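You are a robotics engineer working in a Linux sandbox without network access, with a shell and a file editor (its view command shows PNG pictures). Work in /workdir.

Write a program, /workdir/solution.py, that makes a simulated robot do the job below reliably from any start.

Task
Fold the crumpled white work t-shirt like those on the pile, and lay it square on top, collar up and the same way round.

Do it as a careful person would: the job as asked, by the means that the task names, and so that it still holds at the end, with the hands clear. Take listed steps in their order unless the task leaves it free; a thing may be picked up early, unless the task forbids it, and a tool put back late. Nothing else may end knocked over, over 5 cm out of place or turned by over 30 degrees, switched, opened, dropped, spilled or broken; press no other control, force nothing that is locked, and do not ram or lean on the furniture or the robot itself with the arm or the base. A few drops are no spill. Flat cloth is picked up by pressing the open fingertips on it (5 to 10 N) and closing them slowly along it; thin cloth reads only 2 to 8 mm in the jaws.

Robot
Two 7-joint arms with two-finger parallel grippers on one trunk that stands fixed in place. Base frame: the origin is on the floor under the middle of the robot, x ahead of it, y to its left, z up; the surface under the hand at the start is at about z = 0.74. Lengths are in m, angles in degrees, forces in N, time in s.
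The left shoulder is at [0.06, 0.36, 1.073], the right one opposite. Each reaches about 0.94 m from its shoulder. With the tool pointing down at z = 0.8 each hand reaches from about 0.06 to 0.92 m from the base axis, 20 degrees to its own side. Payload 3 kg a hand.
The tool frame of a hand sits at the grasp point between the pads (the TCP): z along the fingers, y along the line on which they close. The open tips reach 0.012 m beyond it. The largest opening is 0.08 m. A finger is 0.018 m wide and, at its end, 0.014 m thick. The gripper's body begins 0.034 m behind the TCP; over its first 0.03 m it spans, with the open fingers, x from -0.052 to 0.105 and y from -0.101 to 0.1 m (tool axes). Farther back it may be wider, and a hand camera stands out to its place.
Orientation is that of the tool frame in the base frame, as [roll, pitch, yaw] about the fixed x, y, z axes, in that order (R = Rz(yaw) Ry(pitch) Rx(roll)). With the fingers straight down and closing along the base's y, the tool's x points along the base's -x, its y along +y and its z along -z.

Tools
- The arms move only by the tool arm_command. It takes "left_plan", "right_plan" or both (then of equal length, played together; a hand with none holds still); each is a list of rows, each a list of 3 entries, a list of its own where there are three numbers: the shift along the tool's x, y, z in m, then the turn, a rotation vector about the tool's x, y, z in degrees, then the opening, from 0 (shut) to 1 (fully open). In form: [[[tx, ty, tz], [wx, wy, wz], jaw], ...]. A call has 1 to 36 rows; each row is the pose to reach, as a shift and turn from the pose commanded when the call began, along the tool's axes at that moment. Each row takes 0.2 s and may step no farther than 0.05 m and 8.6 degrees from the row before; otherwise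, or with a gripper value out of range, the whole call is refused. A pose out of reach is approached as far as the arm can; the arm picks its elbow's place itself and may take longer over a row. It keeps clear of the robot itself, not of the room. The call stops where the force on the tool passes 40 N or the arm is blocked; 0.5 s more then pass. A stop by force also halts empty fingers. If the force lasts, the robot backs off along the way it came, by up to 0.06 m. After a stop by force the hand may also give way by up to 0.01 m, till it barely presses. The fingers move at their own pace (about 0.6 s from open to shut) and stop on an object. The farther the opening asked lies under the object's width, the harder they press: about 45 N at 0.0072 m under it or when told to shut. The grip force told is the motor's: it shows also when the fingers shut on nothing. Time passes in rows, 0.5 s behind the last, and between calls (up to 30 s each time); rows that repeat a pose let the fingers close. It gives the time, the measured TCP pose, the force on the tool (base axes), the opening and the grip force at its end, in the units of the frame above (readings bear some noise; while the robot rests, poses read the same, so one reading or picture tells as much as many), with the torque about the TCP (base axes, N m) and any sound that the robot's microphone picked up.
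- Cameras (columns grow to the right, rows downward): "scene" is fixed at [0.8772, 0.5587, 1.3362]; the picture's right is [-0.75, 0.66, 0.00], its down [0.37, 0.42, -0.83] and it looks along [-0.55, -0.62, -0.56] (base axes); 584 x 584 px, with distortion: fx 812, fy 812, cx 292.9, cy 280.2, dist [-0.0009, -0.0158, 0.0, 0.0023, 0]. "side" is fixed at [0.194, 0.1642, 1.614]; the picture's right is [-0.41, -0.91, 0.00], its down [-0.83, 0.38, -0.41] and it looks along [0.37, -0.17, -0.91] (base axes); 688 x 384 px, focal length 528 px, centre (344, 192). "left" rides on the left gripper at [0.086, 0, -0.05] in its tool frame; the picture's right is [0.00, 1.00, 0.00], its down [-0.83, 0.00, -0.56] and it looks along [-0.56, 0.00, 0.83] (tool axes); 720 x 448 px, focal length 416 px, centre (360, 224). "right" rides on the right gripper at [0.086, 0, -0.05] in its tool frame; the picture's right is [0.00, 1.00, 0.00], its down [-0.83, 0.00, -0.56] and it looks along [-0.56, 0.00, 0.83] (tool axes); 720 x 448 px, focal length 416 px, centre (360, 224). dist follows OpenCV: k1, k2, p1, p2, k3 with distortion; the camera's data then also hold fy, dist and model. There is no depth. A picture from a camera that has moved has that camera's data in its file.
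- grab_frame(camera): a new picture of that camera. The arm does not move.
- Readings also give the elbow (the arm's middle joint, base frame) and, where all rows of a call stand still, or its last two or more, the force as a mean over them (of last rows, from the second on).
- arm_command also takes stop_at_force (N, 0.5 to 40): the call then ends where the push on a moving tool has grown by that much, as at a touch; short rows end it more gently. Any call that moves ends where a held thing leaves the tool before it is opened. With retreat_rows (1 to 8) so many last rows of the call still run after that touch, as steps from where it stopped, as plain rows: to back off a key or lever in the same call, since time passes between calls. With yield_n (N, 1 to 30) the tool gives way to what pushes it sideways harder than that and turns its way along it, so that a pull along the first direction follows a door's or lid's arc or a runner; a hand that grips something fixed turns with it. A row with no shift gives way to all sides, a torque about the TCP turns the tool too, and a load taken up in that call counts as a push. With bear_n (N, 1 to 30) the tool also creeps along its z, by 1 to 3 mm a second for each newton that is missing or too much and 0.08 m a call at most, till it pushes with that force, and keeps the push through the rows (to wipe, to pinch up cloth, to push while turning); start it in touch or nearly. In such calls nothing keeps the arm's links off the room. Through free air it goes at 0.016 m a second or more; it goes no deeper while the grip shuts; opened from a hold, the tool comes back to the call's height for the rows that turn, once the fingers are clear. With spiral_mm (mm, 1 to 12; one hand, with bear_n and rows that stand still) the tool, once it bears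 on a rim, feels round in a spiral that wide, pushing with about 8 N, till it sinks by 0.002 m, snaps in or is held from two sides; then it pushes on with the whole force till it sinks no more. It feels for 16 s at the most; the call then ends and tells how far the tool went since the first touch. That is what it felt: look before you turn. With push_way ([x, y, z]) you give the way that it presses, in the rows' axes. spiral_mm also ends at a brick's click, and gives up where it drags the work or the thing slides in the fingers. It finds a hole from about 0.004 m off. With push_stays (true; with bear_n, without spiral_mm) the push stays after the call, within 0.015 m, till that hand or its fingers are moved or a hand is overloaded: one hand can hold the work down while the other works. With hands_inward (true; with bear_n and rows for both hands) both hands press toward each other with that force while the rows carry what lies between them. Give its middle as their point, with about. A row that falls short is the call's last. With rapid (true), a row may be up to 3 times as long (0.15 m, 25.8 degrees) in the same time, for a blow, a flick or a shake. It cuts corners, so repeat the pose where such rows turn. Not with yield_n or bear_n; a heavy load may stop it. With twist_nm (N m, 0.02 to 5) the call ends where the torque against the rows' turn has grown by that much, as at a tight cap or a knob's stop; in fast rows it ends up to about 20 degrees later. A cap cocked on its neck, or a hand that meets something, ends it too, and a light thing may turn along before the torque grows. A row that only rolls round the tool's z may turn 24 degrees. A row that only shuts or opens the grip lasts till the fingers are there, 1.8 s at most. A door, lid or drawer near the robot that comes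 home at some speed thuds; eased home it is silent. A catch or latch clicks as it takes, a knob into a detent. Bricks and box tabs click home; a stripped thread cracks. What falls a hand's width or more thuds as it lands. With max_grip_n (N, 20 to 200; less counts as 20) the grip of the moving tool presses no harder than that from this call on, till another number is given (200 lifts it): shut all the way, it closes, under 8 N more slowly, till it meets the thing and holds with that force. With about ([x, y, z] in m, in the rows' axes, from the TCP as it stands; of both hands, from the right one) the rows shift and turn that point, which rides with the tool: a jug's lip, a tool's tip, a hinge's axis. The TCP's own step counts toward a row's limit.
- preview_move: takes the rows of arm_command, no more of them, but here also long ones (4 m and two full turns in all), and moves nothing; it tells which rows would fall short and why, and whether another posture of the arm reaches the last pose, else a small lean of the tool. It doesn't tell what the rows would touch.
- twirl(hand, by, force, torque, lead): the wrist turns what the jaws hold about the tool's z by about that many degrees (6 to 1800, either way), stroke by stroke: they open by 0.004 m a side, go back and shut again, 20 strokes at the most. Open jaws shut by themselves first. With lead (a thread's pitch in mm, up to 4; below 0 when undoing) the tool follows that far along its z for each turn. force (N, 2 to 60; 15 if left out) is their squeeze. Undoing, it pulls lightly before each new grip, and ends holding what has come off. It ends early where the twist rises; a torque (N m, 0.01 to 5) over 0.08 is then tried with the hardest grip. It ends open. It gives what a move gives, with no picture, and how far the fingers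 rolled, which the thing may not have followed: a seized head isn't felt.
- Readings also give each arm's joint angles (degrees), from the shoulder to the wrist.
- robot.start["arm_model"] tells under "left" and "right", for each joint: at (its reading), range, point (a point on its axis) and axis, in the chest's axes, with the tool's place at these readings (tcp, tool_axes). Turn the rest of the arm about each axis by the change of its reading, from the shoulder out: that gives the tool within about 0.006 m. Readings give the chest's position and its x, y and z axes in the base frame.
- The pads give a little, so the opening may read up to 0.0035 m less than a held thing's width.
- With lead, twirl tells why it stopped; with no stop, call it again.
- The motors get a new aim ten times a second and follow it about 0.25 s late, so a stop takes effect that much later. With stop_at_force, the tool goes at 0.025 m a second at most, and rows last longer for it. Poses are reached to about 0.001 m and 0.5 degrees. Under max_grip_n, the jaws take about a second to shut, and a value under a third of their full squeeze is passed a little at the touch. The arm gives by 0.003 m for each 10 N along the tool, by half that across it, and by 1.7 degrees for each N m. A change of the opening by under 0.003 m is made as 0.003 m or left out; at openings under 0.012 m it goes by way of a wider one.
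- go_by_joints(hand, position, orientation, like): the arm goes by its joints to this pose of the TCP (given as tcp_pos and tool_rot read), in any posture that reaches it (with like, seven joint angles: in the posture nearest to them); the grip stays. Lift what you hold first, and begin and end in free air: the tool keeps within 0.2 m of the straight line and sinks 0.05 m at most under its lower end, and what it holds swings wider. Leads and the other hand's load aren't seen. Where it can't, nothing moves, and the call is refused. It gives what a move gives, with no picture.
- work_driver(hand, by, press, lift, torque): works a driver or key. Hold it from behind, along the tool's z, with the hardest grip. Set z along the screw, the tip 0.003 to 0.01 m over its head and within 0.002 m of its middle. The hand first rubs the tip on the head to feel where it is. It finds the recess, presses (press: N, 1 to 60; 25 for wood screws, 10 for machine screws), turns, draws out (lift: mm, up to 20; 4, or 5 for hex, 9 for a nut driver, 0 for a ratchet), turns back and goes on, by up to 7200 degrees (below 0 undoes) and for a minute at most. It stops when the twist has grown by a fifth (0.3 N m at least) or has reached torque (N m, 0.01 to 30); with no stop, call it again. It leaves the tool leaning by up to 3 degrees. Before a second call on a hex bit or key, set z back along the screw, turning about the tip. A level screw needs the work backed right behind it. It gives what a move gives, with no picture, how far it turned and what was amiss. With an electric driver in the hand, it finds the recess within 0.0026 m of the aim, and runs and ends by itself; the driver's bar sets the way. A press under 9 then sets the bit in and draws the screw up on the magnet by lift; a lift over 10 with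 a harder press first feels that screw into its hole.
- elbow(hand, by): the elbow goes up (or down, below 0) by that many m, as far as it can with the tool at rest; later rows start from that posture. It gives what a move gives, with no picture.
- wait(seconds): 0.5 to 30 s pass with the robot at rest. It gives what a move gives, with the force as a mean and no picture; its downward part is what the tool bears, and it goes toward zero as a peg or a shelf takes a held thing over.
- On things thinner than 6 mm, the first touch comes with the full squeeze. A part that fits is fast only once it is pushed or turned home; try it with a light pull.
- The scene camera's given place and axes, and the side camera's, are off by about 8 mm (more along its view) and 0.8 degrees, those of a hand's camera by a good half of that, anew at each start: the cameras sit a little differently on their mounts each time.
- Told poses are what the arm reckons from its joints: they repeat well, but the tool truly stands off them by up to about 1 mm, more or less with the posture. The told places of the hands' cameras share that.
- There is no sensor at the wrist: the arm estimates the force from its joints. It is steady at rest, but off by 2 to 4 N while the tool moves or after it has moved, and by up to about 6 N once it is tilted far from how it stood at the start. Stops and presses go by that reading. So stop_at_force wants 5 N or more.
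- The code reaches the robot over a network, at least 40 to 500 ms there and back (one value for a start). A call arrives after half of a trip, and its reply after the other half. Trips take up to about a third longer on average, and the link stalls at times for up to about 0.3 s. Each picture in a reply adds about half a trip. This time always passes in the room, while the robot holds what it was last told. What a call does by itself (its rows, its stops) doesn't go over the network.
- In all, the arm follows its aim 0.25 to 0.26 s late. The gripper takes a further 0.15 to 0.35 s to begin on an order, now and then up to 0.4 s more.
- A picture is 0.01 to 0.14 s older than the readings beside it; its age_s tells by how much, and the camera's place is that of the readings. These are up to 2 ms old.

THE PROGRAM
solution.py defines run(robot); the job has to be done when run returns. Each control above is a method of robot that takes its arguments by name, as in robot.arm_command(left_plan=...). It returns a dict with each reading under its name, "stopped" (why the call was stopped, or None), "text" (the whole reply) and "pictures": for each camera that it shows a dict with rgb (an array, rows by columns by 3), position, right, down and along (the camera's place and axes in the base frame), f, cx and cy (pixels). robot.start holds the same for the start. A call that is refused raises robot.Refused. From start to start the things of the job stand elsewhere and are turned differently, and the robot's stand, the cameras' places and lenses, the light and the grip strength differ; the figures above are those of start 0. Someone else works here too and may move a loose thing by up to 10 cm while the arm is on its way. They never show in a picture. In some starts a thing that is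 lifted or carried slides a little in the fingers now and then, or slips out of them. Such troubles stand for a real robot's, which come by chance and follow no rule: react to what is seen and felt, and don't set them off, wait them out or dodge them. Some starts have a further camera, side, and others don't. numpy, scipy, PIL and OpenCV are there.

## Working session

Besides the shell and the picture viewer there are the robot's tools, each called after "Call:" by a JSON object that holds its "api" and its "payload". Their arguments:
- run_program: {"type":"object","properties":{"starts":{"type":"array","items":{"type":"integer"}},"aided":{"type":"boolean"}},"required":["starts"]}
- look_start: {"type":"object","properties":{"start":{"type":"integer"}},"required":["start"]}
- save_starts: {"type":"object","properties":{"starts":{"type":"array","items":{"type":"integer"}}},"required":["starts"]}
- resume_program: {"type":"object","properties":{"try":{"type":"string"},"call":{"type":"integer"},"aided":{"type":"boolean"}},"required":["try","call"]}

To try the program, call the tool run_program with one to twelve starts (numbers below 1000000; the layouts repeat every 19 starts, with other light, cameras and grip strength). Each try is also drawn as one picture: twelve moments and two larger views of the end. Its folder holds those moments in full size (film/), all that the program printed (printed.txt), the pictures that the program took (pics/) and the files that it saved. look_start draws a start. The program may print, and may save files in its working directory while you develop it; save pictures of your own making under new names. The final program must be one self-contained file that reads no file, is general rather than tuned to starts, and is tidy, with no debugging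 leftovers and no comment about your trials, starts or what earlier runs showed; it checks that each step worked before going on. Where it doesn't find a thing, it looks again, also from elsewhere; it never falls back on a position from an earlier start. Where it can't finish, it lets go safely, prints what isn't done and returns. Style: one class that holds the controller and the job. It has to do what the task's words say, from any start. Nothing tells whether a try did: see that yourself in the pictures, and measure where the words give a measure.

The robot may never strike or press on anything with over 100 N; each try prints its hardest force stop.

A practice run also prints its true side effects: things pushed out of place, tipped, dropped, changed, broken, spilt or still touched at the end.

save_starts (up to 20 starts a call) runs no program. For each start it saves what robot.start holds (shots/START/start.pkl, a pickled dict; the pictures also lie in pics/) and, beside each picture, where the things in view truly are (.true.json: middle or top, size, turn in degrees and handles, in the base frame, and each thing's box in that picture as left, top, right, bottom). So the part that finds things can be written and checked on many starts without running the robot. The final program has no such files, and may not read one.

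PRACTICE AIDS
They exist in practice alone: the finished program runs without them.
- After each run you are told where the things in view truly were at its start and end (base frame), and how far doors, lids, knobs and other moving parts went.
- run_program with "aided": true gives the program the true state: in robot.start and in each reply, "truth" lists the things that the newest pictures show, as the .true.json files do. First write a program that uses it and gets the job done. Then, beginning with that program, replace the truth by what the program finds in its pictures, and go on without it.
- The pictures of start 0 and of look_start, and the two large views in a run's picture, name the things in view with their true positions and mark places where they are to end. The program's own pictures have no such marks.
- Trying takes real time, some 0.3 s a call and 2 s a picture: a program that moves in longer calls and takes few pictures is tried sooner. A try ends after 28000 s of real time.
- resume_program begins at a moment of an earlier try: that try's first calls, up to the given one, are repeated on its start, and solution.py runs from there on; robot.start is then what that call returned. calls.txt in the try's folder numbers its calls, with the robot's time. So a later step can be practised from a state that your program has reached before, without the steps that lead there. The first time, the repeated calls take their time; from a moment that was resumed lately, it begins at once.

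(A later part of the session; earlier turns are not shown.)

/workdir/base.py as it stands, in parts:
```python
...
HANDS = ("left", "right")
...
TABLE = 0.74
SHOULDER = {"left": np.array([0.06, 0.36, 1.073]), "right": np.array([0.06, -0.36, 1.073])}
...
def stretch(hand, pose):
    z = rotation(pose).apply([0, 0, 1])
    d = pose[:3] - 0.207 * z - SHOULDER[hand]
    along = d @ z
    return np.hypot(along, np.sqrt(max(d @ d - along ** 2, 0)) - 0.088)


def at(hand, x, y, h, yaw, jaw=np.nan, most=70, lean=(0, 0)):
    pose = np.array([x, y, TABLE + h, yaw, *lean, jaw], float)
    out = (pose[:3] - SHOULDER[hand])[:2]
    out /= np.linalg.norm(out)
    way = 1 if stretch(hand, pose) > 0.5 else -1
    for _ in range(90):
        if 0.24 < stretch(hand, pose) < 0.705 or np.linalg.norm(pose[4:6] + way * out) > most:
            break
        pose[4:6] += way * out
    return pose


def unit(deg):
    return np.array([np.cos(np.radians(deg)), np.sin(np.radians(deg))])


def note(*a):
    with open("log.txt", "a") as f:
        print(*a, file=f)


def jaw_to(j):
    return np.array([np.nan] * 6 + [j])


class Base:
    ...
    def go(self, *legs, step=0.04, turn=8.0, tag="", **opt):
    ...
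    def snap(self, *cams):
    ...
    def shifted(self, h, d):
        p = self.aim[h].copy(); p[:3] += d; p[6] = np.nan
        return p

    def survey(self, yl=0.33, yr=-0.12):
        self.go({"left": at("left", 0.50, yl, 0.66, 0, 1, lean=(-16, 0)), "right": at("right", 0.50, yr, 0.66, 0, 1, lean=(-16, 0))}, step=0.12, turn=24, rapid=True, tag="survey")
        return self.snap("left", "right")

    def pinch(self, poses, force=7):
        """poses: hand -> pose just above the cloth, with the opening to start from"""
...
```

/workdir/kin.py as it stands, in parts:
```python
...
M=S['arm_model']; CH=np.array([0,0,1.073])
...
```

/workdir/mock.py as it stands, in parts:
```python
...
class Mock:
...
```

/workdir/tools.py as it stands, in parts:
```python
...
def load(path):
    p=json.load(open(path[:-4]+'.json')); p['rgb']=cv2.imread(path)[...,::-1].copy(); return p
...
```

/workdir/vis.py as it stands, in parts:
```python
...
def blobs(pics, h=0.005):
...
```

View /workdir/v/o.jpg

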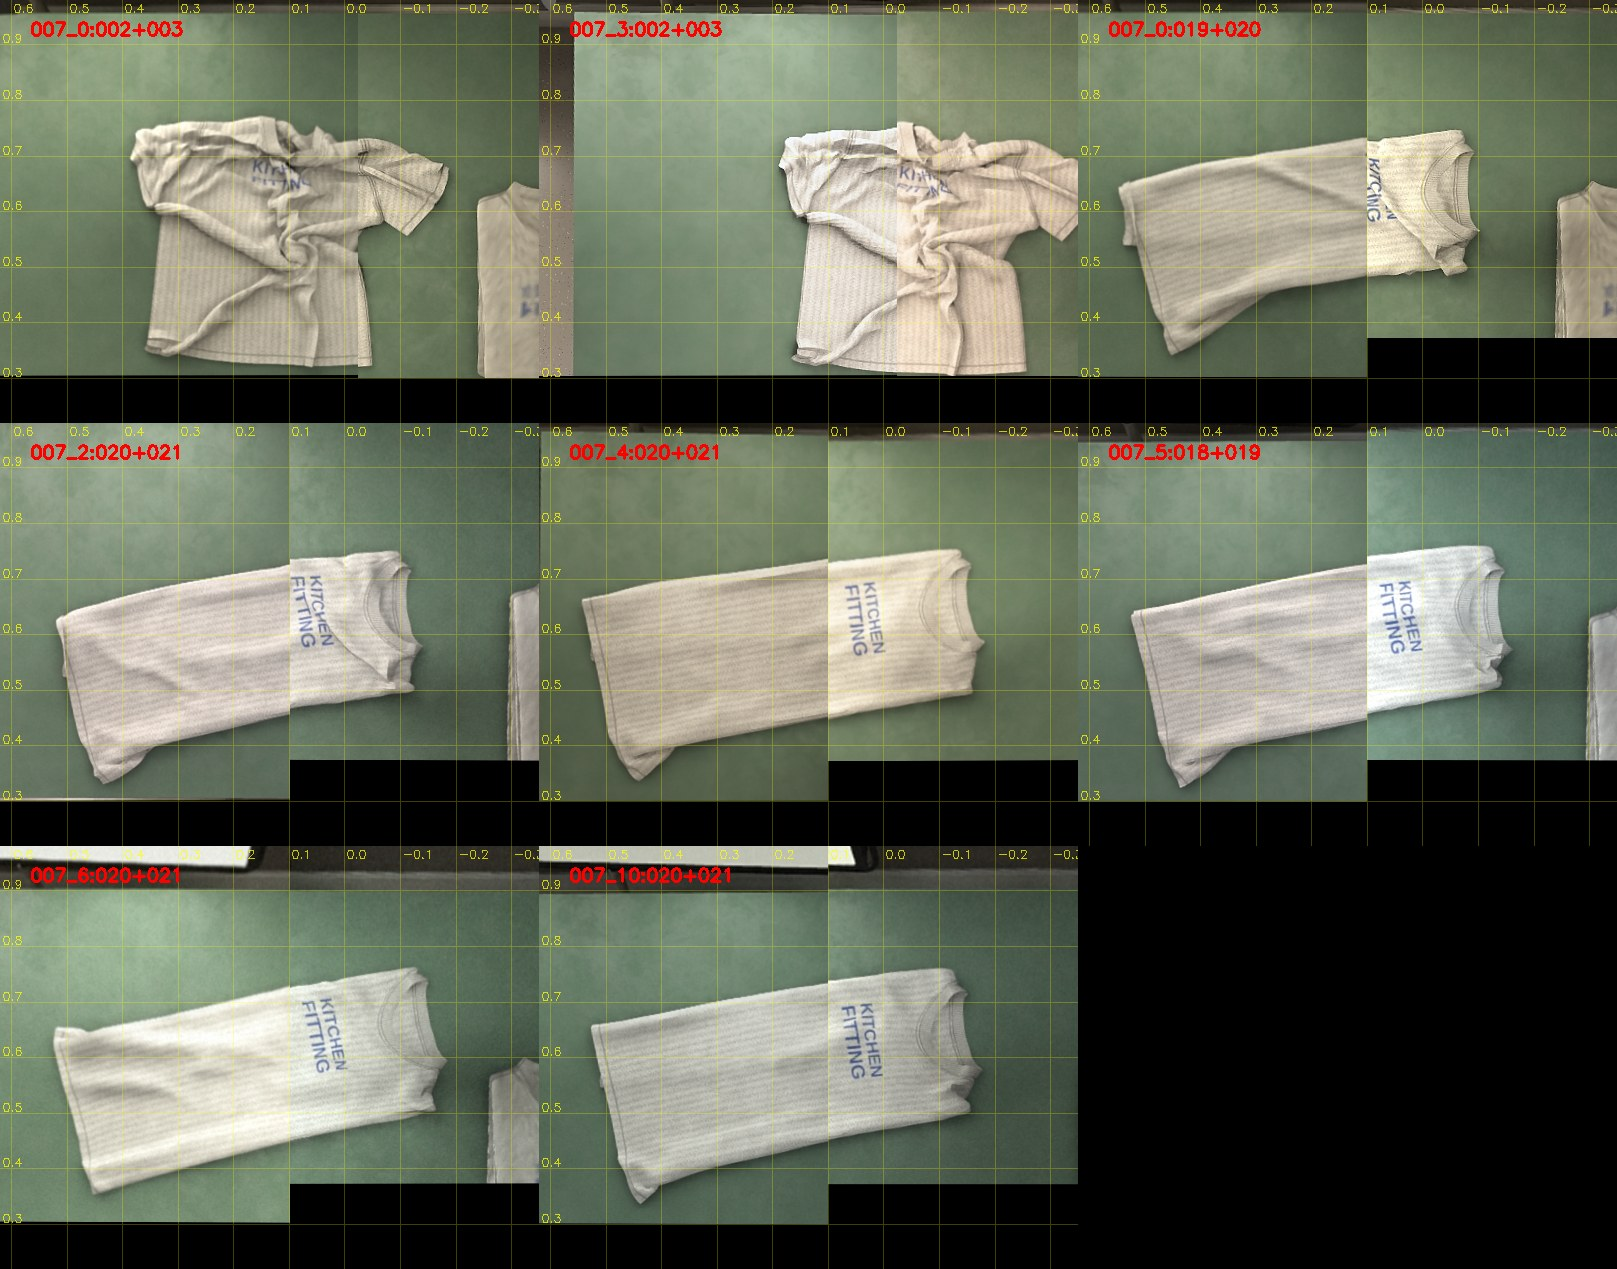

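```bash
cd /workdir && cut -c1-420 runs/007_start4/log.txt | head -40; grep -h SHORT runs/007_start*/log.txt | head -30; python3 -c "
import kin; print(kin.M['left']['range'], kin.M['right']['range'])"
```

```text
{'sy': -0.014, 'hy': 0.018, 'd': 0.015, 'lean': 20, 'inset': 0.008, 'turn': 90, 'jaw': 0.55, 'tip': 0}
[1.8 real 2] survey  | l [0.5003, 0.2499, 1.4003] F=[-1.2, 0.1, -0.1] w=0.0801 g=0.0 q=[11, 6, 1, 57, 4, 132, 15] | r [0.5006, -0.3005, 1.3994] F=[-1.2, 0.1, 1.7] w=0.0801 g=0.0 q=[4, 4, 3, 60, 2, 131, 8]
   truth {'centre': [0.546, -0.019, 0.752], 'corners': [[0.286, 0.188, 0.742], [0.315, -0.236, 0.742], [0.686, -0.329, 0.742], [0.678, 0.243, 0.749]], 'top_z': 0.794, 'own_corners': [[0.286, 0.188, 0.742], [0.315, -0.236, 0.742], [0.687, -0.32, 0.757], [0.664, 0.246, 0.741]], 'lies_open': 0.55, 'neck': [0.699, -0.022, 0.745]}
[4.5 real 7] over  | l [0.3161, -0.1569, 0.8432] F=[-0.2, 0.8, 0.0] w=0.044 g=0.0 q=[41, 27, 22, 121, -18, 36, -7] | r [0.6947, -0.1396, 0.8476] F=[-0.5, 0.5, 3.0] w=0.044 g=0.1 q=[5, 39, 16, 98, -14, 45, -160]
[5.7 real 20] down  | l [0.3169, -0.1579, 0.7577] F=[-0.6, -0.8, 0.2] w=0.044 g=0.0 q=[46, 38, 16, 118, -22, 27, -4] | r [0.6962, -0.1415, 0.7593] F=[-1.0, 0.2, 4.3] w=0.044 g=0.0 q=[6, 49, 14, 95, -17, 38, -159]
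[14.4 real 227] pinch  | l [0.3174, -0.1582, 0.7544] F=[0.3, -1.3, 6.9] w=0.0062 g=5.7 q=[47, 38, 15, 118, -22, 26, -4] | r [0.6967, -0.141, 0.7582] F=[0.3, 1.2, 7.1] w=0.0067 g=4.4 q=[6, 49, 14, 95, -17, 38, -158]
[19.6 real 334] lift  | l [0.4438, 0.4727, 1.3007] F=[-0.2, -0.8, -0.6] w=0.005 g=3.2 q=[23, -31, -28, 111, -14, 97, -170] | r [0.5534, -0.0468, 1.2881] F=[-0.5, 0.9, 1.8] w=0.0059 g=2.4 q=[15, 8, 19, 77, -2, 96, -68]
[24.1 real 406] spread  | l [0.4437, 0.4723, 1.305] F=[1.3, -3.3, -1.1] w=0.0053 g=4.3 q=[23, -30, -27, 110, -14, 97, -170] | r [0.5744, -0.1423, 1.2896] F=[-1.1, 4.6, 1.2] w=0.0039 g=20.1 q=[9, 2, 14, 84, 0, 94, -79]
span 0.6163435763974994
[26.4 real 444] shake  | l [0.3932, 0.462, 1.3059] F=[-1.0, -2.0, 0.1] w=0.0053 g=3.7 q=[22, -39, -24, 116, -15, 100, -167] | r [0.5225, -0.142, 1.2908] F=[-1.1, 1.9, 2.2] w=0.0039 g=20.1 q=[9, -7, 15, 94, 2, 93, -78]
[27.8 real 465] back  | l [0.4103, 0.4653, 1.3041] F=[-0.3, -2.9, -1.1] w=0.0053 g=3.5 q=[23, -36, -25, 114, -15, 99, -168] | r [0.5383, -0.1376, 1.2892] F=[-0.5, 1.2, 3.5] w=0.0039 g=19.6 q=[9, -4, 15, 91, 1, 93, -78]
[34.3 real 577] lay  | l [0.3852, 0.4608, 0.7659] F=[0.7, -1.7, 0.7] w=0.0053 g=3.7 q=[-33, 23, 15, 169, 8, -26, -195] | r [0.513, -0.1427, 0.7651] F=[-0.3, 2.5, 3.6] w=0.0039 g=19.8 q=[45, 32, -22, 142, -27, -14, -47]
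[36.9 real 609] release  | l [0.385, 0.4606, 0.845] F=[0.9, -0.5, -0.6] w=0.0322 g=0.0 q=[-50, 0, 18, 171, -52, -7, -148] | r [0.513, -0.1435, 0.8451] F=[-0.8, 1.4, 1.5] w=0.0319 g=0.0 q=[40, 16, -18, 147, -29, -2, -49]
[41.5 real 614] survey  | l [0.5002, 0.3003, 1.4] F=[-0.6, 0.1, -1.4] w=0.0801 g=0.1 q=[-2, 4, 10, 60, 2, 132, 8] | r [0.5001, -0.0995, 1.4008] F=[0.7, 0.3, 1.3] w=0.0798 g=0.1 q=[26, 12, 2, 51, 9, 124, 31]
   truth {'centre': [0.58, 0.151, 0.747], 'corners': [[0.338, 0.43, 0.742], [0.499, -0.152, 0.748], [0.757, -0.126, 0.741], [0.655, 0.527, 0.751]], 'top_z': 0.766, 'own_corners': [[0.563, 0.518, 0.742], [0.35, 0.437, 0.742], [0.637, -0.016, 0.756], [0.525, -0.01, 0.741]], 'lies_open': 0.54, 'neck': [0.658, -0.143, 0.742]}
strip 11.6 len 0.678 [(np.float64(0.06), np.float64(0.033), np.float64(0.269)), (np.float64(0.14), np.float64(0.037), np.float64(0.271)), (np.float64(0.22), np.float64(0.04), np.float64(0.276)), (np.float64(0.3), np.float64(0.042), np.float64(0.276)), (np.float64(0.38), np.float64(0.042), np.float64(0.28)), (np.float64(0.46), np.float64(0.044), np.float64(0.283)), (np.float64(0.54), np.float64(0.045), np.float64(0.28
[44.9 real 620] over  | l [0.7022, 0.2257, 0.8488] F=[-1.2, 0.2, -1.1] w=0.044 g=0.0 q=[0, 39, 13, 95, -7, 54, -63] | r [0.4441, 0.1725, 0.8481] F=[-0.7, 0.7, 1.9] w=0.044 g=0.1 q=[87, 39, -34, 107, 25, 36, 119]
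[46.0 real 624] down  | l [0.703, 0.2254, 0.7646] F=[-0.4, -0.4, 0.0] w=0.044 g=0.1 q=[1, 48, 12, 93, -8, 47, -63] | r [0.4437, 0.1724, 0.7645] F=[-0.9, 1.0, 3.3] w=0.044 g=0.1 q=[89, 52, -35, 103, 41, 32, 110]
   SHORT left [0.703, 0.225, 0.765] [0.701, 0.224, 0.756, -78.366, -7.836, -1.613, 0.0] [1.0, 49.3, 11.7, 93.0, -8.1, 46.3, -62.9]
   SHORT right [0.444, 0.172, 0.764] [0.446, 0.173, 0.756, -78.366, 7.836, 1.613, 0.0] [88.5, 53.2, -34.5, 102.2, 41.3, 31.4, 109.8]
[50.8 real 686] pinch  | l [0.7008, 0.2244, 0.7555] F=[-4.4, -0.2, 7.5] w=0.0045 g=12.8 q=[1, 49, 12, 93, -8, 46, -63] | r [0.4455, 0.1726, 0.756] F=[2.5, -0.2, 6.3] w=0.0036 g=16.1 q=[88, 53, -34, 102, 41, 31, 110]
[54.0 real 744] raise  | l [0.703, 0.2259, 1.1945] F=[-3.6, -1.5, -1.6] w=0.0042 g=12.1 q=[0, 27, 16, 62, -4, 99, -64] | r [0.4424, 0.1718, 1.198] F=[3.3, 0.6, 0.1] w=0.0036 g=15.5 q=[110, 29, -71, 83, 23, 80, 119]
   truth {'centre': [0.588, 0.196, 1.028], 'corners': [[0.393, 0.211, 0.901], [0.389, 0.118, 0.932], [0.775, 0.162, 0.878], [0.748, 0.291, 0.914]], 'top_z': 1.2, 'own_corners': [[0.711, 0.257, 0.882], [0.395, 0.197, 0.899], [0.47, 0.161, 0.922], [0.662, 0.233, 0.884]], 'lies_open': 0.14, 'neck': [0.604, 0.152, 0.855]}
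[61.2 real 856] carry  | l [0.6712, -0.326, 1.2005] F=[1.1, -2.7, -1.4] w=0.0039 g=19.8 q=[42, 53, 13, 47, -6, 16, 47] | r [0.6688, -0.5932, 1.1992] F=[0.3, 2.3, 2.1] w=0.0036 g=15.9 q=[126, -25, -138, 71, -9, 91, -14]
   truth {'centre': [0.68, -0.45, 1.032], 'corners': [[0.62, -0.303, 0.905], [0.618, -0.633, 0.902], [0.705, -0.657, 0.921], [0.727, -0.274, 0.903]], 'top_z': 1.211, 'own_corners': [[0.652, -0.349, 0.876], [0.641, -0.64, 0.898], [0.68, -0.574, 0.921], [0.68, -0.393, 0.901]], 'lies_open': 0.12, 'neck': [0.713, -0.423, 0.863]}
   SHORT left [0.295, -0.41, 0.812] [0.307, -0.41, 0.82, 0.0, -0.0, -8.0, 0.0] [42.2, 85.3, 70.6, 52.2, -74.7, 69.5, 92.2]
[68.1 real 981] lay  | l [0.3073, -0.41, 0.8199] F=[-0.6, -3.0, -0.4] w=0.0039 g=20.0 q=[42, 85, 71, 52, -75, 70, 92] | r [0.295, -0.6764, 0.812] F=[0.4, 2.6, 3.1] w=0.0036 g=16.3 q=[85, -13, -143, 152, -9, 24, -50]
[70.3 real 1016] release  | l [0.3072, -0.4092, 0.8997] F=[0.1, -0.8, -1.2] w=0.0319 g=0.0 q=[40, 83, 81, 54, -80, 79, 93] | r [0.2957, -0.6783, 0.8929] F=[-1.2, 0.0, 2.1] w=0.0316 g=0.1 q=[79, 5, -133, 152, 14, 39, -65]
[72.7 real 1018] away  | l [0.4503, -0.1003, 1.0895] F=[0.1, 0.4, 0.4] w=0.0319 g=0.0 q=[-15, 72, 106, 99, -70, 101, -1] | r [0.4495, -0.6452, 1.0884] F=[-1.1, -0.1, 2.8] w=0.0316 g=0.0 q=[94, 17, -134, 129, 14, 64, -92]
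[74.8 real 1020] look  | l [0.4501, 0.2002, 1.239] F=[-0.8, -0.7, -0.3] w=0.0319 g=0.0 q=[-57, 73, 132, 113, -53, 118, 28] | r [0.4289, -0.544, 1.2901] F=[0.3, -0.6, 3.0] w=0.0798 g=0.1 q=[84, 25, -123, 96, 6, 114, -43]
   truth {'centre': [0.45, -0.53, 0.785], 'corners': [[0.277, -0.402, 0.799], [0.282, -0.694, 0.787], [0.57, -0.74, 0.741], [0.603, -0.35, 0.751]], 'top_z': 0.83, 'own_corners': [[0.568, -0.406, 0.781], [0.536, -0.696, 0.742], [0.561, -0.658, 0.792], [0.573, -0.451, 0.78]], 'lies_open': 0.38, 'neck': [0.645, -0.505, 0.781]}
   SHORT right [0.575, -0.144, 1.29] [0.558, -0.066, 1.286, 102.0, 0.0, 0.0, 0.0] [18.3, 5.9, 13.4, 79.4, -1.6, 94.9, -70.6]
   SHORT right [0.575, -0.144, 1.29] [0.57, -0.124, 1.29, 102.0, 0.0, 0.0, 0.0] [8.3, 2.9, 17.2, 82.7, -0.8, 94.6, -76.7]
   SHORT left [0.704, 0.23, 0.764] [0.704, 0.23, 0.755, -164.971, 0.0, 0.0, 0.0] [-4.4, 47.8, 16.7, 99.3, -21.9, 35.5, -139.9]
   SHORT right [0.575, -0.144, 1.29] [0.569, -0.121, 1.289, 102.0, 0.0, 0.0, 0.0] [10.2, 3.1, 15.5, 82.6, -0.7, 94.6, -76.5]
   SHORT left [0.706, 0.232, 0.764] [0.707, 0.231, 0.756, -168.111, 0.0, 0.0, 0.0] [-4.7, 48.0, 16.9, 99.0, -21.9, 35.5, -143.4]
   SHORT left [0.245, -0.358, 0.812] [0.271, -0.357, 0.824, -90.0, 20.0, -8.0, 0.0] [71.5, 48.7, 5.2, 85.7, -36.2, 37.7, 11.8]
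   SHORT left [0.271, -0.357, 0.904] [0.27, -0.357, 0.884, -90.0, 20.0, -8.0, 0.4] [36.9, 60.1, 57.2, 83.9, -77.2, 64.5, 23.5]
   SHORT right [0.575, -0.144, 1.29] [0.568, -0.115, 1.288, 102.0, 0.0, 0.0, 0.0] [14.8, 3.1, 11.3, 82.7, -0.4, 94.3, -75.8]
   SHORT left [0.693, 0.241, 0.765] [0.692, 0.24, 0.755, -75.343, -7.74, -2.024, 0.0] [-7.5, 48.8, 19.4, 96.5, -16.4, 45.0, -56.5]
   SHORT right [0.455, 0.179, 0.763] [0.457, 0.18, 0.755, -75.343, 7.74, 2.024, 0.0] [83.0, 52.6, -29.8, 99.5, 34.6, 30.9, 110.3]
   SHORT left [0.245, -0.427, 0.812] [0.262, -0.428, 0.824, -90.0, 20.0, -8.0, 0.0] [54.9, 73.0, 46.7, 56.5, -72.3, 63.0, 15.7]
   SHORT right [0.245, -0.661, 0.812] [0.262, -0.66, 0.823, 90.0, 20.0, 8.0, 0.0] [-15.8, 6.0, -40.2, 157.9, 63.8, 27.5, -205.7]
   SHORT left [0.262, -0.428, 0.904] [0.262, -0.428, 0.824, -90.0, 20.0, -8.0, 0.4] [54.9, 73.0, 46.6, 56.5, -72.3, 63.0, 15.7]
   SHORT right [0.262, -0.66, 0.903] [0.263, -0.66, 0.85, 90.0, 20.0, 8.0, 0.4] [-15.8, -2.2, -42.3, 160.7, 49.5, 25.7, -194.0]
   SHORT left [0.45, -0.1, 1.09] [0.262, -0.427, 0.824, -90.291, 20.029, -8.167, 0.4] [54.6, 72.6, 46.6, 57.3, -72.3, 62.9, 16.0]
   SHORT right [0.45, -0.644, 1.09] [0.3, -0.657, 0.898, 81.278, 15.567, 6.61, 0.4] [-21.6, -11.3, -33.8, 160.8, 23.2, 26.9, -156.8]
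   SHORT left [0.45, 0.2, 1.24] [0.266, -0.418, 0.831, -89.749, 19.696, -8.38, 0.4] [52.2, 70.4, 47.0, 61.6, -72.3, 62.0, 17.6]
   SHORT right [0.379, -0.544, 1.29] [0.31, -0.643, 0.947, 71.122, 11.056, 5.661, 1.0] [-13.4, -23.9, -42.2, 160.2, -6.0, 36.0, -119.7]
   SHORT right [0.575, -0.144, 1.29] [0.566, -0.11, 1.288, 102.0, 0.0, 0.0, 0.0] [13.3, 3.3, 13.6, 82.5, -0.8, 94.2, -75.3]
   SHORT left [0.693, 0.258, 0.764] [0.692, 0.258, 0.755, -74.624, -7.714, -2.121, 0.0] [-9.8, 48.9, 20.3, 96.9, -17.6, 45.1, -56.4]
   SHORT right [0.452, 0.194, 0.764] [0.454, 0.194, 0.755, -74.624, 7.714, 2.121, 0.0] [83.8, 54.1, -30.4, 97.0, 34.9, 32.2, 111.0]
   SHORT right [0.575, -0.144, 1.29] [0.567, -0.106, 1.289, 102.0, 0.0, 0.0, 0.0] [10.4, 3.6, 16.9, 82.1, -0.7, 94.3, -75.0]
   SHORT left [0.296, -0.469, 0.892] [0.295, -0.469, 0.861, -90.0, 23.272, -19.545, 0.4] [62.6, 70.3, 28.8, 49.6, -59.4, 47.9, 12.8]
   SHORT right [0.295, -0.703, 0.893] [0.295, -0.703, 0.866, 90.0, 20.0, 8.0, 0.4] [-33.7, 2.5, -24.5, 151.8, 47.4, 31.1, -190.3]
   SHORT left [0.45, -0.1, 1.09] [0.296, -0.467, 0.863, -90.117, 23.361, -19.406, 0.4] [62.1, 69.3, 28.7, 51.1, -59.5, 47.6, 13.3]
   SHORT right [0.45, -0.694, 1.09] [0.326, -0.701, 0.911, 80.989, 15.77, 6.302, 0.4] [-19.9, -4.4, -35.1, 151.3, 27.5, 31.4, -159.6]
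   SHORT left [0.703, 0.225, 0.765] [0.701, 0.224, 0.756, -78.366, -7.836, -1.613, 0.0] [1.0, 49.3, 11.7, 93.0, -8.1, 46.3, -62.9]
   SHORT right [0.444, 0.172, 0.764] [0.446, 0.173, 0.756, -78.366, 7.836, 1.613, 0.0] [88.5, 53.2, -34.5, 102.2, 41.3, 31.4, 109.8]
   SHORT left [0.295, -0.41, 0.812] [0.307, -0.41, 0.82, 0.0, -0.0, -8.0, 0.0] [42.2, 85.3, 70.6, 52.2, -74.7, 69.5, 92.2]
   SHORT left [0.696, 0.234, 0.763] [0.697, 0.233, 0.755, -166.884, 0.0, 0.0, 0.0] [-8.8, 47.9, 21.0, 100.7, -26.7, 36.2, -139.3]
[[-164.0, 164.0], [-99.0, 99.0], [-164.0, 164.0], [6.0, 174.0], [-164.0, 164.0], [-33.0, 179.0], [-209.0, 119.0]] [[-164.0, 164.0], [-99.0, 99.0], [-164.0, 164.0], [6.0, 174.0], [-164.0, 164.0], [-33.0, 179.0], [-209.0, 119.0]]
```

```bash
cd /workdir && cp exp.py exp007.py && python3 - <<'E'
import re
s=open('base.py').read()
s=s.replace('''def at(hand, x, y, h, yaw, jaw=np.nan, most=70, lean=(0, 0)):
    pose = np.array([x, y, TABLE + h, yaw, *lean, jaw], float)
    out = (pose[:3] - SHOULDER[hand])[:2]
    out /= np.linalg.norm(out)
''','''def at(hand, x, y, h, yaw, jaw=np.nan, most=70, lean=(0, 0)):
    pose = np.array([x, y, TABLE + h, yaw, *lean, jaw], float)
    out = (pose[:3] - SHOULDER[hand])[:2]
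    if out[0] < 0.35 and abs(out[1]) > 0.5:
        out[0] = 0
    out /= np.linalg.norm(out)
''')
open('base.py','w').write(s)
E
cat > exp.py <<'E'

REF = np.array([[0.347, 0.364], [0.322, -0.059], [0.681, -0.191], [0.73, 0.374]])
def frame(b):
    t = [t for t in b.robot.start["truth"] if "work" in t["name"]][0]
    c = np.array(t["own_corners"])[:, :2]
    A = REF - REF.mean(0); B = c - c.mean(0)
    a = np.arctan2((A[:, 0] * B[:, 1] - A[:, 1] * B[:, 0]).sum(), (A * B).sum())
    R = np.array([[np.cos(a), -np.sin(a)], [np.sin(a), np.cos(a)]])
    return lambda x, y: R @ (np.array([x, y]) - REF.mean(0)) + c.mean(0), np.degrees(a)

def up(b, dz, hands=HANDS):
    return {k: b.shifted(k, [0, 0, dz]) for k in hands}

def look(b, yl=0.33, yr=-0.05, x=0.46):
    b.go({"left": at("left", x, yl, 0.66, 0, 1, lean=(-18, 0)), "right": at("right", x, yr, 0.66, 0, 1, lean=(-18, 0))}, step=0.12, turn=24, rapid=True, tag="survey")
    p = b.snap("left", "right")
    bl, table = blobs(p.values())
    return bl[0]

def z_lay(b, V, pile):
    T, a = frame(b)
    S, H = T(0.712, V["sy"]), T(0.334, V["hy"])
    if V["M"]:
        sh, hem = "left", "right"
        if not b.pinch({hem: at(hem, *H, 0.018, a + 90, 0.55, 29), sh: at(sh, *S, 0.02, a - 180, 0.55, 33)}): return None
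        beta = 180; B = np.array([0.72, 0.52]); yaw = {sh: -90, hem: 180}
    else:
        sh, hem = "right", "left"
        if not b.pinch({hem: at(hem, *H, 0.018, a - 90, 0.55, 29), sh: at(sh, *S, 0.02, a + 180, 0.55, 33)}): return None
        beta = np.degrees(np.arcsin((0.58 - max(pile[0] - 0.14, 0.35)) / 0.61)); B = np.array([0.58, max(pile[1] + 0.19, -0.24)]); yaw = {sh: beta + 90, hem: beta - 180}
    u, v = unit(beta), unit(beta + 90)
    def both(d, h, s, e=0, dh=0.015, lean=0):
        return {hem: at(hem, *(B + s * v + (d + e * V["dh"]) * u), h + dh + e * V["dh"], yaw[hem], lean=lean * u),
                sh: at(sh, *(B + (d + e * V["ds"]) * u), h + e * V["ds"], yaw[sh], lean=lean * u)}
    top = 0.55
    b.go(up(b, 0.1), both(0.06, top, 0.56), tag="lift")
    b.go(both(0.06, top, 0.635), step=0.02, tag="spread", stop_at_force=8)
    span = np.linalg.norm((b.aim["left"] - b.aim["right"])[:2]) - 0.008
    note("span", span)
    b.go(*[both(d, top, span) for d in (0.06, 0.01, 0.11, 0.11, -0.02, -0.02, 0.01)], step=0.14, turn=20, rapid=True, tag="shake")
    W = 0.28
    b.go(both(2 * W - top, top, span), {"n": 3}, tag="back")
    L = V["lean"]
    b.go(both(W, W, span, 1), both(W, W - 0.005, span, 1), both(0.16, V["low"], span, 0, 0.005, L), both(0.1, 0.05, span, 0, 0.005, L), both(0, 0.028, span, 0, 0, L), step=0.03, tag="lay")
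    b.release()
    return beta

def pair(c, th, h, span, jaw=np.nan, most=70, turn=0):
    """hands across the way th + 90"""
    u = unit(th); k = 1 if th < 135 else -1
    return {"left": at("left", *(c + u * span / 2), h, th - 180 + turn, jaw, most), "right": at("right", *(c - u * span / 2), h, th - turn, jaw, most)}

def rect(P, near):
    ang = cv2.minAreaRect(P.astype(np.float32))[2]
    return (ang - near + 45) % 90 - 45 + near

def tuck(b, V, beta):
    P = look(b)
    th = rect(P, beta)
    u, v = unit(th), unit(th + 90)
    A, B = P @ u, P @ v
    b0 = B.min()
    note("strip", round(th, 1), "len %.3f" % (B.max() - b0), " ".join("%.2f:%.3f+%.3f" % (d, A[abs(B - b0 - d) < 0.004].min() - A.min(), np.ptp(A[abs(B - b0 - d) < 0.004])) for d in np.arange(0.06, 0.65, 0.08)))
    s = A[abs(B - b0 - V["cross"]) < 0.01]
    c = u * (s.min() + s.max()) / 2 + v * (b0 + V["cross"])
    span = np.ptp(s) - 2 * V["inset"]
    if not b.pinch(pair(c, th, 0.024, span, 0.8, 25)): return None
    h, back = V["h"], V["back"]
    end = -back + (0.29 - h) + 0.30
    b.go(pair(c - back * v, th, h, span + 0.003), pair(c + (end - 0.12) * v, th, h * 0.85, span + 0.003), pair(c + (end - 0.03) * v, th, 0.1, span + 0.003, most=35), pair(c + end * v, th, 0.04, span + 0.003, most=24), step=0.025, tag="tuck")
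    b.snap("scene")
    return c + end * v, th, span + 0.003

def pile_look(b, pile, first=True):
    if first:
        b.go({"left": at("left", 0.5, -0.1, 0.3, b.aim["left"][3]), "right": at("right", 0.5, pile[1] - 0.05, 0.3, b.aim["right"][3])}, step=0.1, turn=24, rapid=True, tag="away")
    b.go({"left": at("left", 0.5, 0.25, 0.4, 0), "right": at("right", pile[0] - 0.04, pile[1] + 0.05, 0.55, 0, 1, lean=(-22, 0))}, step=0.1, turn=24, rapid=True, tag="look")
    return b.snap("right")

def smooth(t):
    t = np.clip(t, 0, 1); return t * t * (3 - 2 * t)

def alpha(b, V, pile, c, th, span):
    g0 = c - 0.18 * unit(th + 90); g1 = np.array([pile[0] + 0.008, pile[1]])
    legs = []
    for t in np.linspace(0, 1, 21)[1:]:
        a = th + (90 - th) * min(1, t / V["by"])
        g = g0 + (g1 - g0) * np.array([t ** 2.5, 1 - (1 - t) ** 1.3])
        legs.append(pair(g + 0.18 * unit(a + 90), a, 0.04 + 0.055 * min(1, t * 8), span, most=35))
    legs.append(pair(g1 - [0.186, 0], 90, 0.07, span, most=30))
    b.go(*legs, step=0.03, tag="drag")
    b.release()
    pile_look(b, pile)

def side(b, V, pile, th):
    b.release()
    P = look(b, 0.45, 0.05)
    th = rect(P, th)
    u, v = unit(th), unit(th + 90)
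    A, B = P @ u, P @ v
    b1 = np.percentile(B, 99.5)
    note("packet", round(th, 1), "len %.3f" % (b1 - B.min()), " ".join("%.2f:%.3f+%.3f" % (d, A[abs(b1 - B - d) < 0.004].min() - A.min(), np.ptp(A[abs(b1 - B - d) < 0.004])) for d in np.arange(0.03, 0.3, 0.05)))
    pa, pb = [u * (A[abs(b1 - B - d) < 0.01].min() + V["sin"]) + v * (b1 - d) for d in (0.04, 0.275)]
    c = (pa + pb) / 2; span = np.linalg.norm(pa - pb); th0 = np.degrees(np.arctan2(*(pa - pb)[::-1])) - 90
    def two(c, th, h, jaw=np.nan, most=70):
        v = unit(th + 90)
        return {"left": at("left", *(c + v * span / 2), h, th - 90, jaw, most), "right": at("right", *(c - v * span / 2), h, th + 90, jaw, most)}
    if not b.pinch(two(c, th0, 0.03, V["sjaw"], 24)): return
    g = c + 0.125 * unit(th0); x1 = pile[0] - 0.186 + 0.1575; th1 = 90 + th0 - th
    legs = []; n = 10
    for k in range(1, n + 1):
        a = th0 + (th1 - th0) * k / n
        g = g - V["R"] * np.radians(th1 - th0) / n * unit(a + V["crab"])
        legs.append(two(g - 0.125 * unit(a), a, min(0.06, 0.03 + 0.01 * k)))
    c0 = g - 0.125 * unit(th1)
    y1 = pile[1] - 0.135
    while stretch("left", two(np.array([x1, y1]), th1, 0.075, most=30)["left"]) > 0.71: y1 += 0.005
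    y_in = pile[1] + 0.16
    for y in np.linspace(c0[1], y1 + 0.012, 15)[1:]:
        legs.append(two(np.array([c0[0] + (x1 - c0[0]) * np.clip((c0[1] - y) / (c0[1] - y_in), 0, 1), y]), th1, 0.06 + 0.04 * smooth((y_in + 0.15 - y) / 0.12), most=35))
    legs.append(two(np.array([x1, y1]), th1, 0.07, most=30))
    b.go(*legs, step=0.03, tag="drag")
    b.release()
    pile_look(b, pile)
    note("left to go", y1 - pile[1] + 0.14)
    if not b.pinch({"right": at("right", pile[0] - 0.02, y1 + V["fin"], 0.072, 0, V["sjaw"])}): return
    b.go({"right": at("right", pile[0] - 0.02, y1 - 0.005, 0.075, 0)}, {"right": at("right", pile[0] - 0.02, pile[1] - 0.135, 0.075, 0)}, {"right": at("right", pile[0] - 0.02, pile[1] - 0.14, 0.062, 0)}, step=0.02, tag="pull")
    b.release(["right"])
    pile_look(b, pile, False)

def rub(b, V, pile):
    b.go({"right": at("right", pile[0] - 0.03, pile[1], 0.2, 0, 1)}, {"right": at("right", pile[0] - 0.03, pile[1], 0.085, 0, 1)}, step=0.1, turn=24, rapid=True, tag="over")
    b.go({"n": 2, "right": jaw_to(1)}, bear_n=V["rub"], tag="press")
    b.go({"right": b.shifted("right", [0.04, 0, 0])}, step=0.01, bear_n=V["rub"], tag="rub")
    b.go(up(b, 0.08, ["right"]), tag="up")
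    pile_look(b, pile, False)

D = dict(M=0, sy=-0.004, hy=0.025, ds=0.02, dh=-0.02, lean=0, low=0.09, inset=0.015, cross=0.365, h=0.2, back=0.08, by=0.8, sin=0.012, sjaw=0.8, R=0.16, crab=10, fin=0.012, rub=4)
VARIANTS = {0.5774: dict(M=1, h=0.25, back=0.05), 0.5449: dict(M=1, by=1.0), 0.4613: dict(M=1, lean=20, by=0.6, h=0.15, back=0.12), 0.6414: dict(M=1, lean=20, by=0.9, rub=8),
            0.5956: dict(lean=20, h=0.25, back=0.05), 0.5087: dict(h=0.15, back=0.12, rub=8), 0.4928: dict(sin=0.03, fin=0.03, lean=20), 0.437: dict(sin=0.005, sjaw=0.6, fin=0.005, low=0.12),
            0.5733: dict(h=0.25, back=0.08, R=0.125, crab=20, sjaw=1.0, sin=0.02, fin=0.02), 0.5036: dict(back=0.12, R=0.125, lean=20, rub=2), 0.4827: dict(h=0.15, back=0.14, R=0.2, lean=20, low=0.07), 0.5178: dict(h=0.28, back=0.0, low=0.07, rub=2)}

def run(robot):
    b = Base(robot)
    V = {**D, **VARIANTS[robot.start["left_tcp_pos"][0]]}
    note(V)
    b.survey(0.25, -0.3)
    pile = max([t for t in robot.start["truth"] if "folded" in t["name"]], key=lambda t: t["centre"][2])["centre"]
    beta = z_lay(b, V, pile)
    if beta is None: return
    r = tuck(b, V, beta)
    if r is None: return
    if V["M"]: alpha(b, V, pile, *r)
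    else: side(b, V, pile, r[1])
    rub(b, V, pile)
E
cat base.py vis.py exp.py > solution.py
cat > mockx.py <<'E'
import sys,importlib.util,numpy as np,json,glob,mock
spec=importlib.util.spec_from_file_location('sol','/workdir/solution.py'); m=importlib.util.module_from_spec(spec); spec.loader.exec_module(m)
m.note=lambda *a:None
orig=m.look; rel=m.Base.release; last={}
def release(b,*a,**k):
    last.update({h:b.aim[h][:2].copy() for h in m.HANDS}); print('   release',{h:b.aim[h].round(2).tolist() for h in m.HANDS}); rel(b,*a,**k)
m.Base.release=release
m.blobs=lambda p:([None],None)
def look(b,*a):
    orig(b,*a); L,R=last['left'],last['right']; s=np.linalg.norm(L-R)
    if s>0.45:
        v=(L-R)/s; B=R
        if L[0]>0.65: v=-v; B=L
        u=np.array([v[1],-v[0]]); A,C=np.meshgrid(np.arange(0,.28,.002),np.arange(-.03,.64,.002))
    else:
        u=(L-R)/s; v=np.array([-u[1],u[0]]); B=R; A,C=np.meshgrid(np.arange(-.015,.265,.002),np.arange(-.37,0,.002))
    return B+A.reshape(-1,1)*u+C.reshape(-1,1)*v
m.look=look
for n in sys.argv[1:]:
    print('START',n); r=mock.Mock(int(n)); r.start['truth']=sum([json.load(open(f))['things'] for f in glob.glob(f'shots/{n}/pics/*.true.json')],[]); m.run(r); print(r.st['time'])
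E
for n in 0 1 3 9 6 12; do python3 mockx.py $n > /tmp/m$n.txt 2>&1 & done; wait; cat /tmp/m{0,1,3,9,6,12}.txt
```

```text
START 0
   release {'left': [0.72, 0.52, 0.77, -90.0, 0.0, 0.0, 0.0], 'right': [0.72, -0.11, 0.77, 180.0, 0.0, 0.0, 0.0]}
   release {'left': [0.29, -0.27, 0.81, -90.0, 0.0, 0.0, 0.0], 'right': [0.29, -0.52, 0.81, 90.0, -9.87, 6.82, 0.0]}
57.39999999999999
START 1
   release {'left': [0.42, 0.37, 0.77, -165.67, 19.38, 4.95, 0.0], 'right': [0.58, -0.24, 0.77, 104.33, 19.38, 4.95, 0.0]}
   release {'left': [0.68, 0.43, 0.78, -165.67, 0.0, 0.0, 0.0], 'right': [0.44, 0.37, 0.78, 14.33, 5.07, 9.76, 0.0]}
   release {'left': [0.42, -0.43, 0.81, 0.0, 12.06, -26.37, 0.0], 'right': [0.66, -0.43, 0.81, 180.0, 0.0, 0.0, 0.0]}
   release {'left': [0.5, 0.25, 1.14, 0.0, 0.0, 0.0, 0.4], 'right': [0.55, -0.63, 0.8, 0.0, 0.0, 0.0, 0.0]}
79.4
START 3
   release {'left': [0.34, 0.34, 0.77, -157.85, -7.98, 0.54, 0.0], 'right': [0.58, -0.24, 0.77, 112.15, 0.0, 0.0, 0.0]}
   release {'left': [0.58, 0.47, 0.78, -157.85, 0.0, 0.0, 0.0], 'right': [0.35, 0.37, 0.78, 22.15, 0.0, 0.0, 0.0]}
   release {'left': [0.32, -0.47, 0.81, 0.0, 0.0, -30.0, 0.0], 'right': [0.56, -0.47, 0.81, 180.0, 0.0, 0.0, 0.0]}
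   release {'left': [0.5, 0.25, 1.14, 0.0, 0.0, 0.0, 0.4], 'right': [0.45, -0.73, 0.8, 0.0, 0.0, 0.0, 0.0]}
82.4
START 9
   !! short right 3 [0.831 0.029 0.889] 0.022 [  30.   93.  -75.    6.   77.   56. -159.]
   !! short right 7 [ 0.776 -0.033  1.003] 0.062 [  28.   81.  -89.    6.   89.   84. -138.]
   !! short right 11 [ 0.721 -0.096  1.118] 0.069 [  25.   68.  -91.    6.   90.  107. -119.]
   !! short right 15 [ 0.666 -0.158  1.233] 0.051 [  23.   57.  -93.    6.   90.  125. -100.]
   !! short right 17 [ 0.638 -0.189  1.29 ] 0.033 [ 21.  51. -95.   6.  90. 133. -91.]
   !! short right 3 [ 0.638 -0.189  1.29 ] 0.033 [ 21.  51. -95.   6.  90. 133. -91.]
   !! short right 3 [ 0.687 -0.177  1.29 ] 0.004 [ 21.  53. -95.   6.  90. 126. -91.]
   !! short right 6 [ 0.59  -0.202  1.29 ] 0.064 [ 22.  49. -96.   6.  90. 138. -91.]
   !! short right 3 [ 0.59  -0.201  1.29 ] 0.064 [ 22.  49. -96.   6.  90. 138. -91.]
   !! short right 3 [ 0.676 -0.179  1.213] 0.062 [ 21.  58. -94.   6.  90. 123. -91.]
   !! short right 7 [ 0.763 -0.157  1.136] 0.045 [ 20.  67. -93.   6.  90. 106. -91.]
   !! short right 11 [ 0.849 -0.135  1.059] 0.013 [ 20.  77. -91.   6.  91.  87. -91.]
   !! short right 15 [ 0.841 -0.137  0.989] 0.036 [ 20.  82. -91.   6.  90.  82. -91.]
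   !! short right 19 [ 0.78  -0.153  0.898] 0.095 [ 20.  89. -91.   6.  90.  81. -91.]
   !! short right 23 [ 0.716 -0.169  0.817] 0.15 [ 20.  96. -90.   6.  90.  80. -90.]
   !! short right 27 [ 0.628 -0.192  0.779] 0.221 [ 20.  99. -89.   6.  89.  84. -90.]
   !! short right 29 [ 0.58  -0.204  0.768] 0.26 [ 20.  99. -68.   6.  67.  87. -89.]
   release {'left': [0.42, 0.4, 0.77, -165.67, 19.38, 4.95, 0.0], 'right': [0.58, -0.2, 0.77, 104.33, 19.38, 4.95, 0.0]}
   !! short right 3 [ 0.58  -0.204  0.848] 0.267 [ 21.  91. -91.   6.  90.  99. -89.]
   !! short right 3 [ 0.527 -0.136  1.093] 0.198 [ 29.  64. -92.   6.  90. 132. -35.]
   !! short right 7 [ 0.473 -0.067  1.339] 0.049 [ 36.  43. -84.   6.  90. 147.  25.]
   !! short right 8 [ 0.46 -0.05  1.4 ] 0.004 [ 37.  39. -80.   6.  91. 149.  42.]
   !! short right 3 [0.486 0.037 1.124] 0.11 [ 45.  63. -87.   6.  90. 132.  33.]
   !! short right 7 [0.512 0.124 0.849] 0.108 [ 51.  90. -91.   6.  90. 102.  30.]
   !! short right 2 [0.512 0.124 0.764] 0.103 [ 51.  98. -90.   6.  90.  93.  30.]
   !! short right 3 [0.512 0.124 0.764] 0.103 [ 51.  98. -90.   6.  90.  93.  30.]
   !! short right 7 [0.512 0.124 0.764] 0.103 [ 51.  98. -90.   6.  90.  93.  30.]
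   !! short right 8 [0.512 0.124 0.764] 0.103 [ 51.  98. -90.   6.  90.  93.  30.]
   !! short right 3 [0.524 0.072 0.842] 0.131 [ 47.  91. -91.   6.  90. 104.  26.]
   !! short right 7 [0.537 0.021 0.92 ] 0.147 [ 42.  83. -92.   6.  90. 114.  22.]
   !! short right 11 [0.522 0.079 0.932] 0.124 [ 47.  82. -92.   6.  90. 112.  27.]
   !! short right 15 [0.497 0.174 0.921] 0.083 [ 54.  84. -91.   6.  90. 105.  34.]
   !! short right 19 [0.473 0.269 0.91 ] 0.034 [ 60.  86. -91.   6.  90.  98.  40.]
   !! short right 23 [0.455 0.339 0.854] 0.01 [ 64.  92. -90.   6.  91.  84.  44.]
   !! short right 27 [0.443 0.386 0.78 ] 0.003 [ 66.  99. -76.   6.  78.  63.  46.]
   release {'left': [0.69, 0.45, 0.78, -165.67, 0.0, 0.0, 0.0], 'right': [0.44, 0.39, 0.78, 14.33, 7.77, 15.12, 0.0]}
   !! short right 3 [0.443 0.386 0.86 ] 0.011 [ 66.  93. -86.   6.  87.  71.  46.]
   !! short right 3 [0.452 0.218 1.13 ] 0.071 [ 57.  66. -85.   6.  90. 110.  46.]
   !! short right 7 [0.46 0.05 1.4 ] 0.004 [ 44.  42. -80.   6.  92. 134.  49.]
   !! short right 3 [0.499 0.103 0.964] 0.122 [ 49.  79. -89.   6.  90. 114. -40.]
   !! short right 4 [0.509 0.116 0.855] 0.115 [ 50.  90. -91.   6.  90. 103. -60.]
   !! short right 2 [0.509 0.116 0.77 ] 0.11 [ 50.  98. -90.   6.  90.  95. -60.]
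   !! short right 3 [0.509 0.116 0.77 ] 0.11 [ 50.  98. -90.   6.  90.  95. -60.]
   !! short right 7 [0.509 0.116 0.77 ] 0.11 [ 50.  98. -90.   6.  90.  95. -60.]
   !! short right 8 [0.509 0.116 0.77 ] 0.11 [ 50.  98. -90.   6.  90.  95. -60.]
   !! short right 3 [0.523 0.078 0.79 ] 0.126 [ 47.  96. -90.   6.  90.  98. -79.]
   !! short right 7 [0.547 0.045 0.8  ] 0.13 [ 43.  95. -91.   6.  90. 100. -97.]
   !! short right 11 [0.579 0.019 0.8  ] 0.123 [  40.   95.  -90.    6.   90.   99. -116.]
   !! short right 15 [0.616 0.003 0.8  ] 0.106 [  37.   95.  -90.    6.   90.   97. -134.]
   !! short right 19 [ 0.656 -0.004  0.8  ] 0.081 [  34.   95.  -90.    6.   90.   94. -152.]
   !! short right 23 [ 0.657 -0.064  0.8  ] 0.104 [  30.   95.  -90.    6.   90.   97. -156.]
   !! short right 27 [ 0.657 -0.125  0.811] 0.124 [  25.   94.  -91.    6.   90.  100. -161.]
   !! short right 31 [ 0.658 -0.185  0.837] 0.14 [  20.   91.  -91.    6.   90.  105. -166.]
   !! short right 35 [ 0.658 -0.246  0.84 ] 0.151 [  14.   91.  -91.    6.   90.  106. -172.]
   !! short right 3 [ 0.658 -0.306  0.84 ] 0.158 [   9.   91.  -91.    6.   90.  107. -177.]
   !! short right 7 [ 0.658 -0.367  0.84 ] 0.16 [   3.   91.  -91.    6.   90.  107. -183.]
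   !! short right 11 [ 0.658 -0.427  0.84 ] 0.157 [  -3.   91.  -91.    6.   90.  107. -189.]
   !! short right 13 [ 0.658 -0.439  0.81 ] 0.155 [  -4.   94.  -91.    6.   90.  104. -190.]
   release {'left': [0.42, -0.44, 0.81, 0.0, 12.41, -27.31, 0.0], 'right': [0.66, -0.44, 0.81, 180.0, 0.0, 0.0, 0.0]}
   !! short right 3 [ 0.658 -0.439  0.89 ] 0.155 [  -4.   86.  -92.    6.   90.  112. -190.]
   !! short right 3 [ 0.5   -0.444  1.04 ] 0.25 [  -7.   68.  -94.    6.   90.  139. -194.]
   !! short right 3 [ 0.513 -0.4    1.151] 0.174 [  -0.   58.  -97.    6.   90.  150. -110.]
   !! short right 7 [ 0.526 -0.355  1.262] 0.083 [  6.  50. -98.   6.  90. 158. -25.]
   !! short right 8 [ 0.529 -0.344  1.29 ] 0.058 [  7.  48. -98.   6.  90. 160.  -3.]
   !! short right 3 [ 0.549 -0.427  0.897] 0.242 [ -4.  85. -92.   6.  90. 123. -11.]
   !! short right 2 [ 0.549 -0.427  0.812] 0.243 [ -4.  94. -91.   6.  90. 114. -10.]
   !! short right 3 [ 0.549 -0.427  0.812] 0.243 [ -4.  94. -91.   6.  90. 114. -10.]
   !! short right 7 [ 0.549 -0.427  0.812] 0.243 [ -4.  94. -91.   6.  90. 114. -10.]
   !! short right 8 [ 0.549 -0.427  0.812] 0.243 [ -4.  94. -91.   6.  90. 114. -10.]
   !! short right 3 [ 0.549 -0.495  0.815] 0.232 [-12.  94. -91.   6.  90. 113. -18.]
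   !! short right 6 [ 0.549 -0.534  0.802] 0.222 [-16.  95. -91.   6.  90. 110. -22.]
   release {'left': [0.5, 0.25, 1.14, 0.0, 0.0, 0.0, 0.4], 'right': [0.55, -0.53, 0.8, 0.0, 0.0, 0.0, 0.0]}
   !! short right 3 [ 0.549 -0.534  0.882] 0.222 [-16.  86. -92.   6.  90. 119. -22.]
   !! short right 3 [ 0.533 -0.382  1.208] 0.112 [  3.  54. -98.   6.  90. 154.  -8.]
   !! short right 4 [ 0.529 -0.344  1.29 ] 0.058 [  7.  48. -98.   6.  90. 160.  -3.]
   !! short right 3 [ 0.539 -0.394  0.94 ] 0.248 [ -0.  80. -93.   6.  90. 128.  -7.]
   !! short right 5 [ 0.539 -0.394  0.825] 0.254 [ -0.  93. -91.   6.  90. 116.  -7.]
   !! short right 1 [ 0.539 -0.394  0.825] 0.254 [ -0.  93. -91.   6.  90. 116.  -7.]
   !! short right 3 [ 0.579 -0.394  0.825] 0.222 [ -0.  93. -91.   6.  90. 113.  -6.]
   !! short right 1 [ 0.579 -0.394  0.905] 0.22 [ -0.  84. -92.   6.  90. 121.  -7.]
   !! short right 3 [ 0.529 -0.344  1.29 ] 0.058 [  7.  48. -98.   6.  90. 160.  -3.]
80.80000000000003
START 6
   release {'left': [0.34, 0.38, 0.77, -157.85, -7.99, -0.47, 0.0], 'right': [0.58, -0.2, 0.77, 112.15, 0.0, 0.0, 0.0]}
   release {'left': [0.58, 0.49, 0.78, -157.85, 0.0, 0.0, 0.0], 'right': [0.35, 0.4, 0.78, 22.15, 0.0, 8.0, 0.0]}
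   release {'left': [0.27, -0.49, 0.81, 0.0, 0.0, -30.0, 0.0], 'right': [0.51, -0.49, 0.81, 180.0, 0.0, 0.0, 0.0]}
   release {'left': [0.5, 0.25, 1.14, 0.0, 0.0, 0.0, 0.4], 'right': [0.4, -0.53, 0.8, 0.0, 0.0, 0.0, 0.0]}
79.40000000000002
START 12
   release {'left': [0.72, 0.52, 0.77, -90.0, -20.0, 0.0, 0.0], 'right': [0.72, -0.11, 0.77, 180.0, -20.0, 0.0, 0.0]}
   release {'left': [0.24, -0.42, 0.81, -90.0, 0.0, -3.0, 0.0], 'right': [0.24, -0.67, 0.81, 90.0, 0.0, 0.0, 0.0]}
58.19999999999999
```

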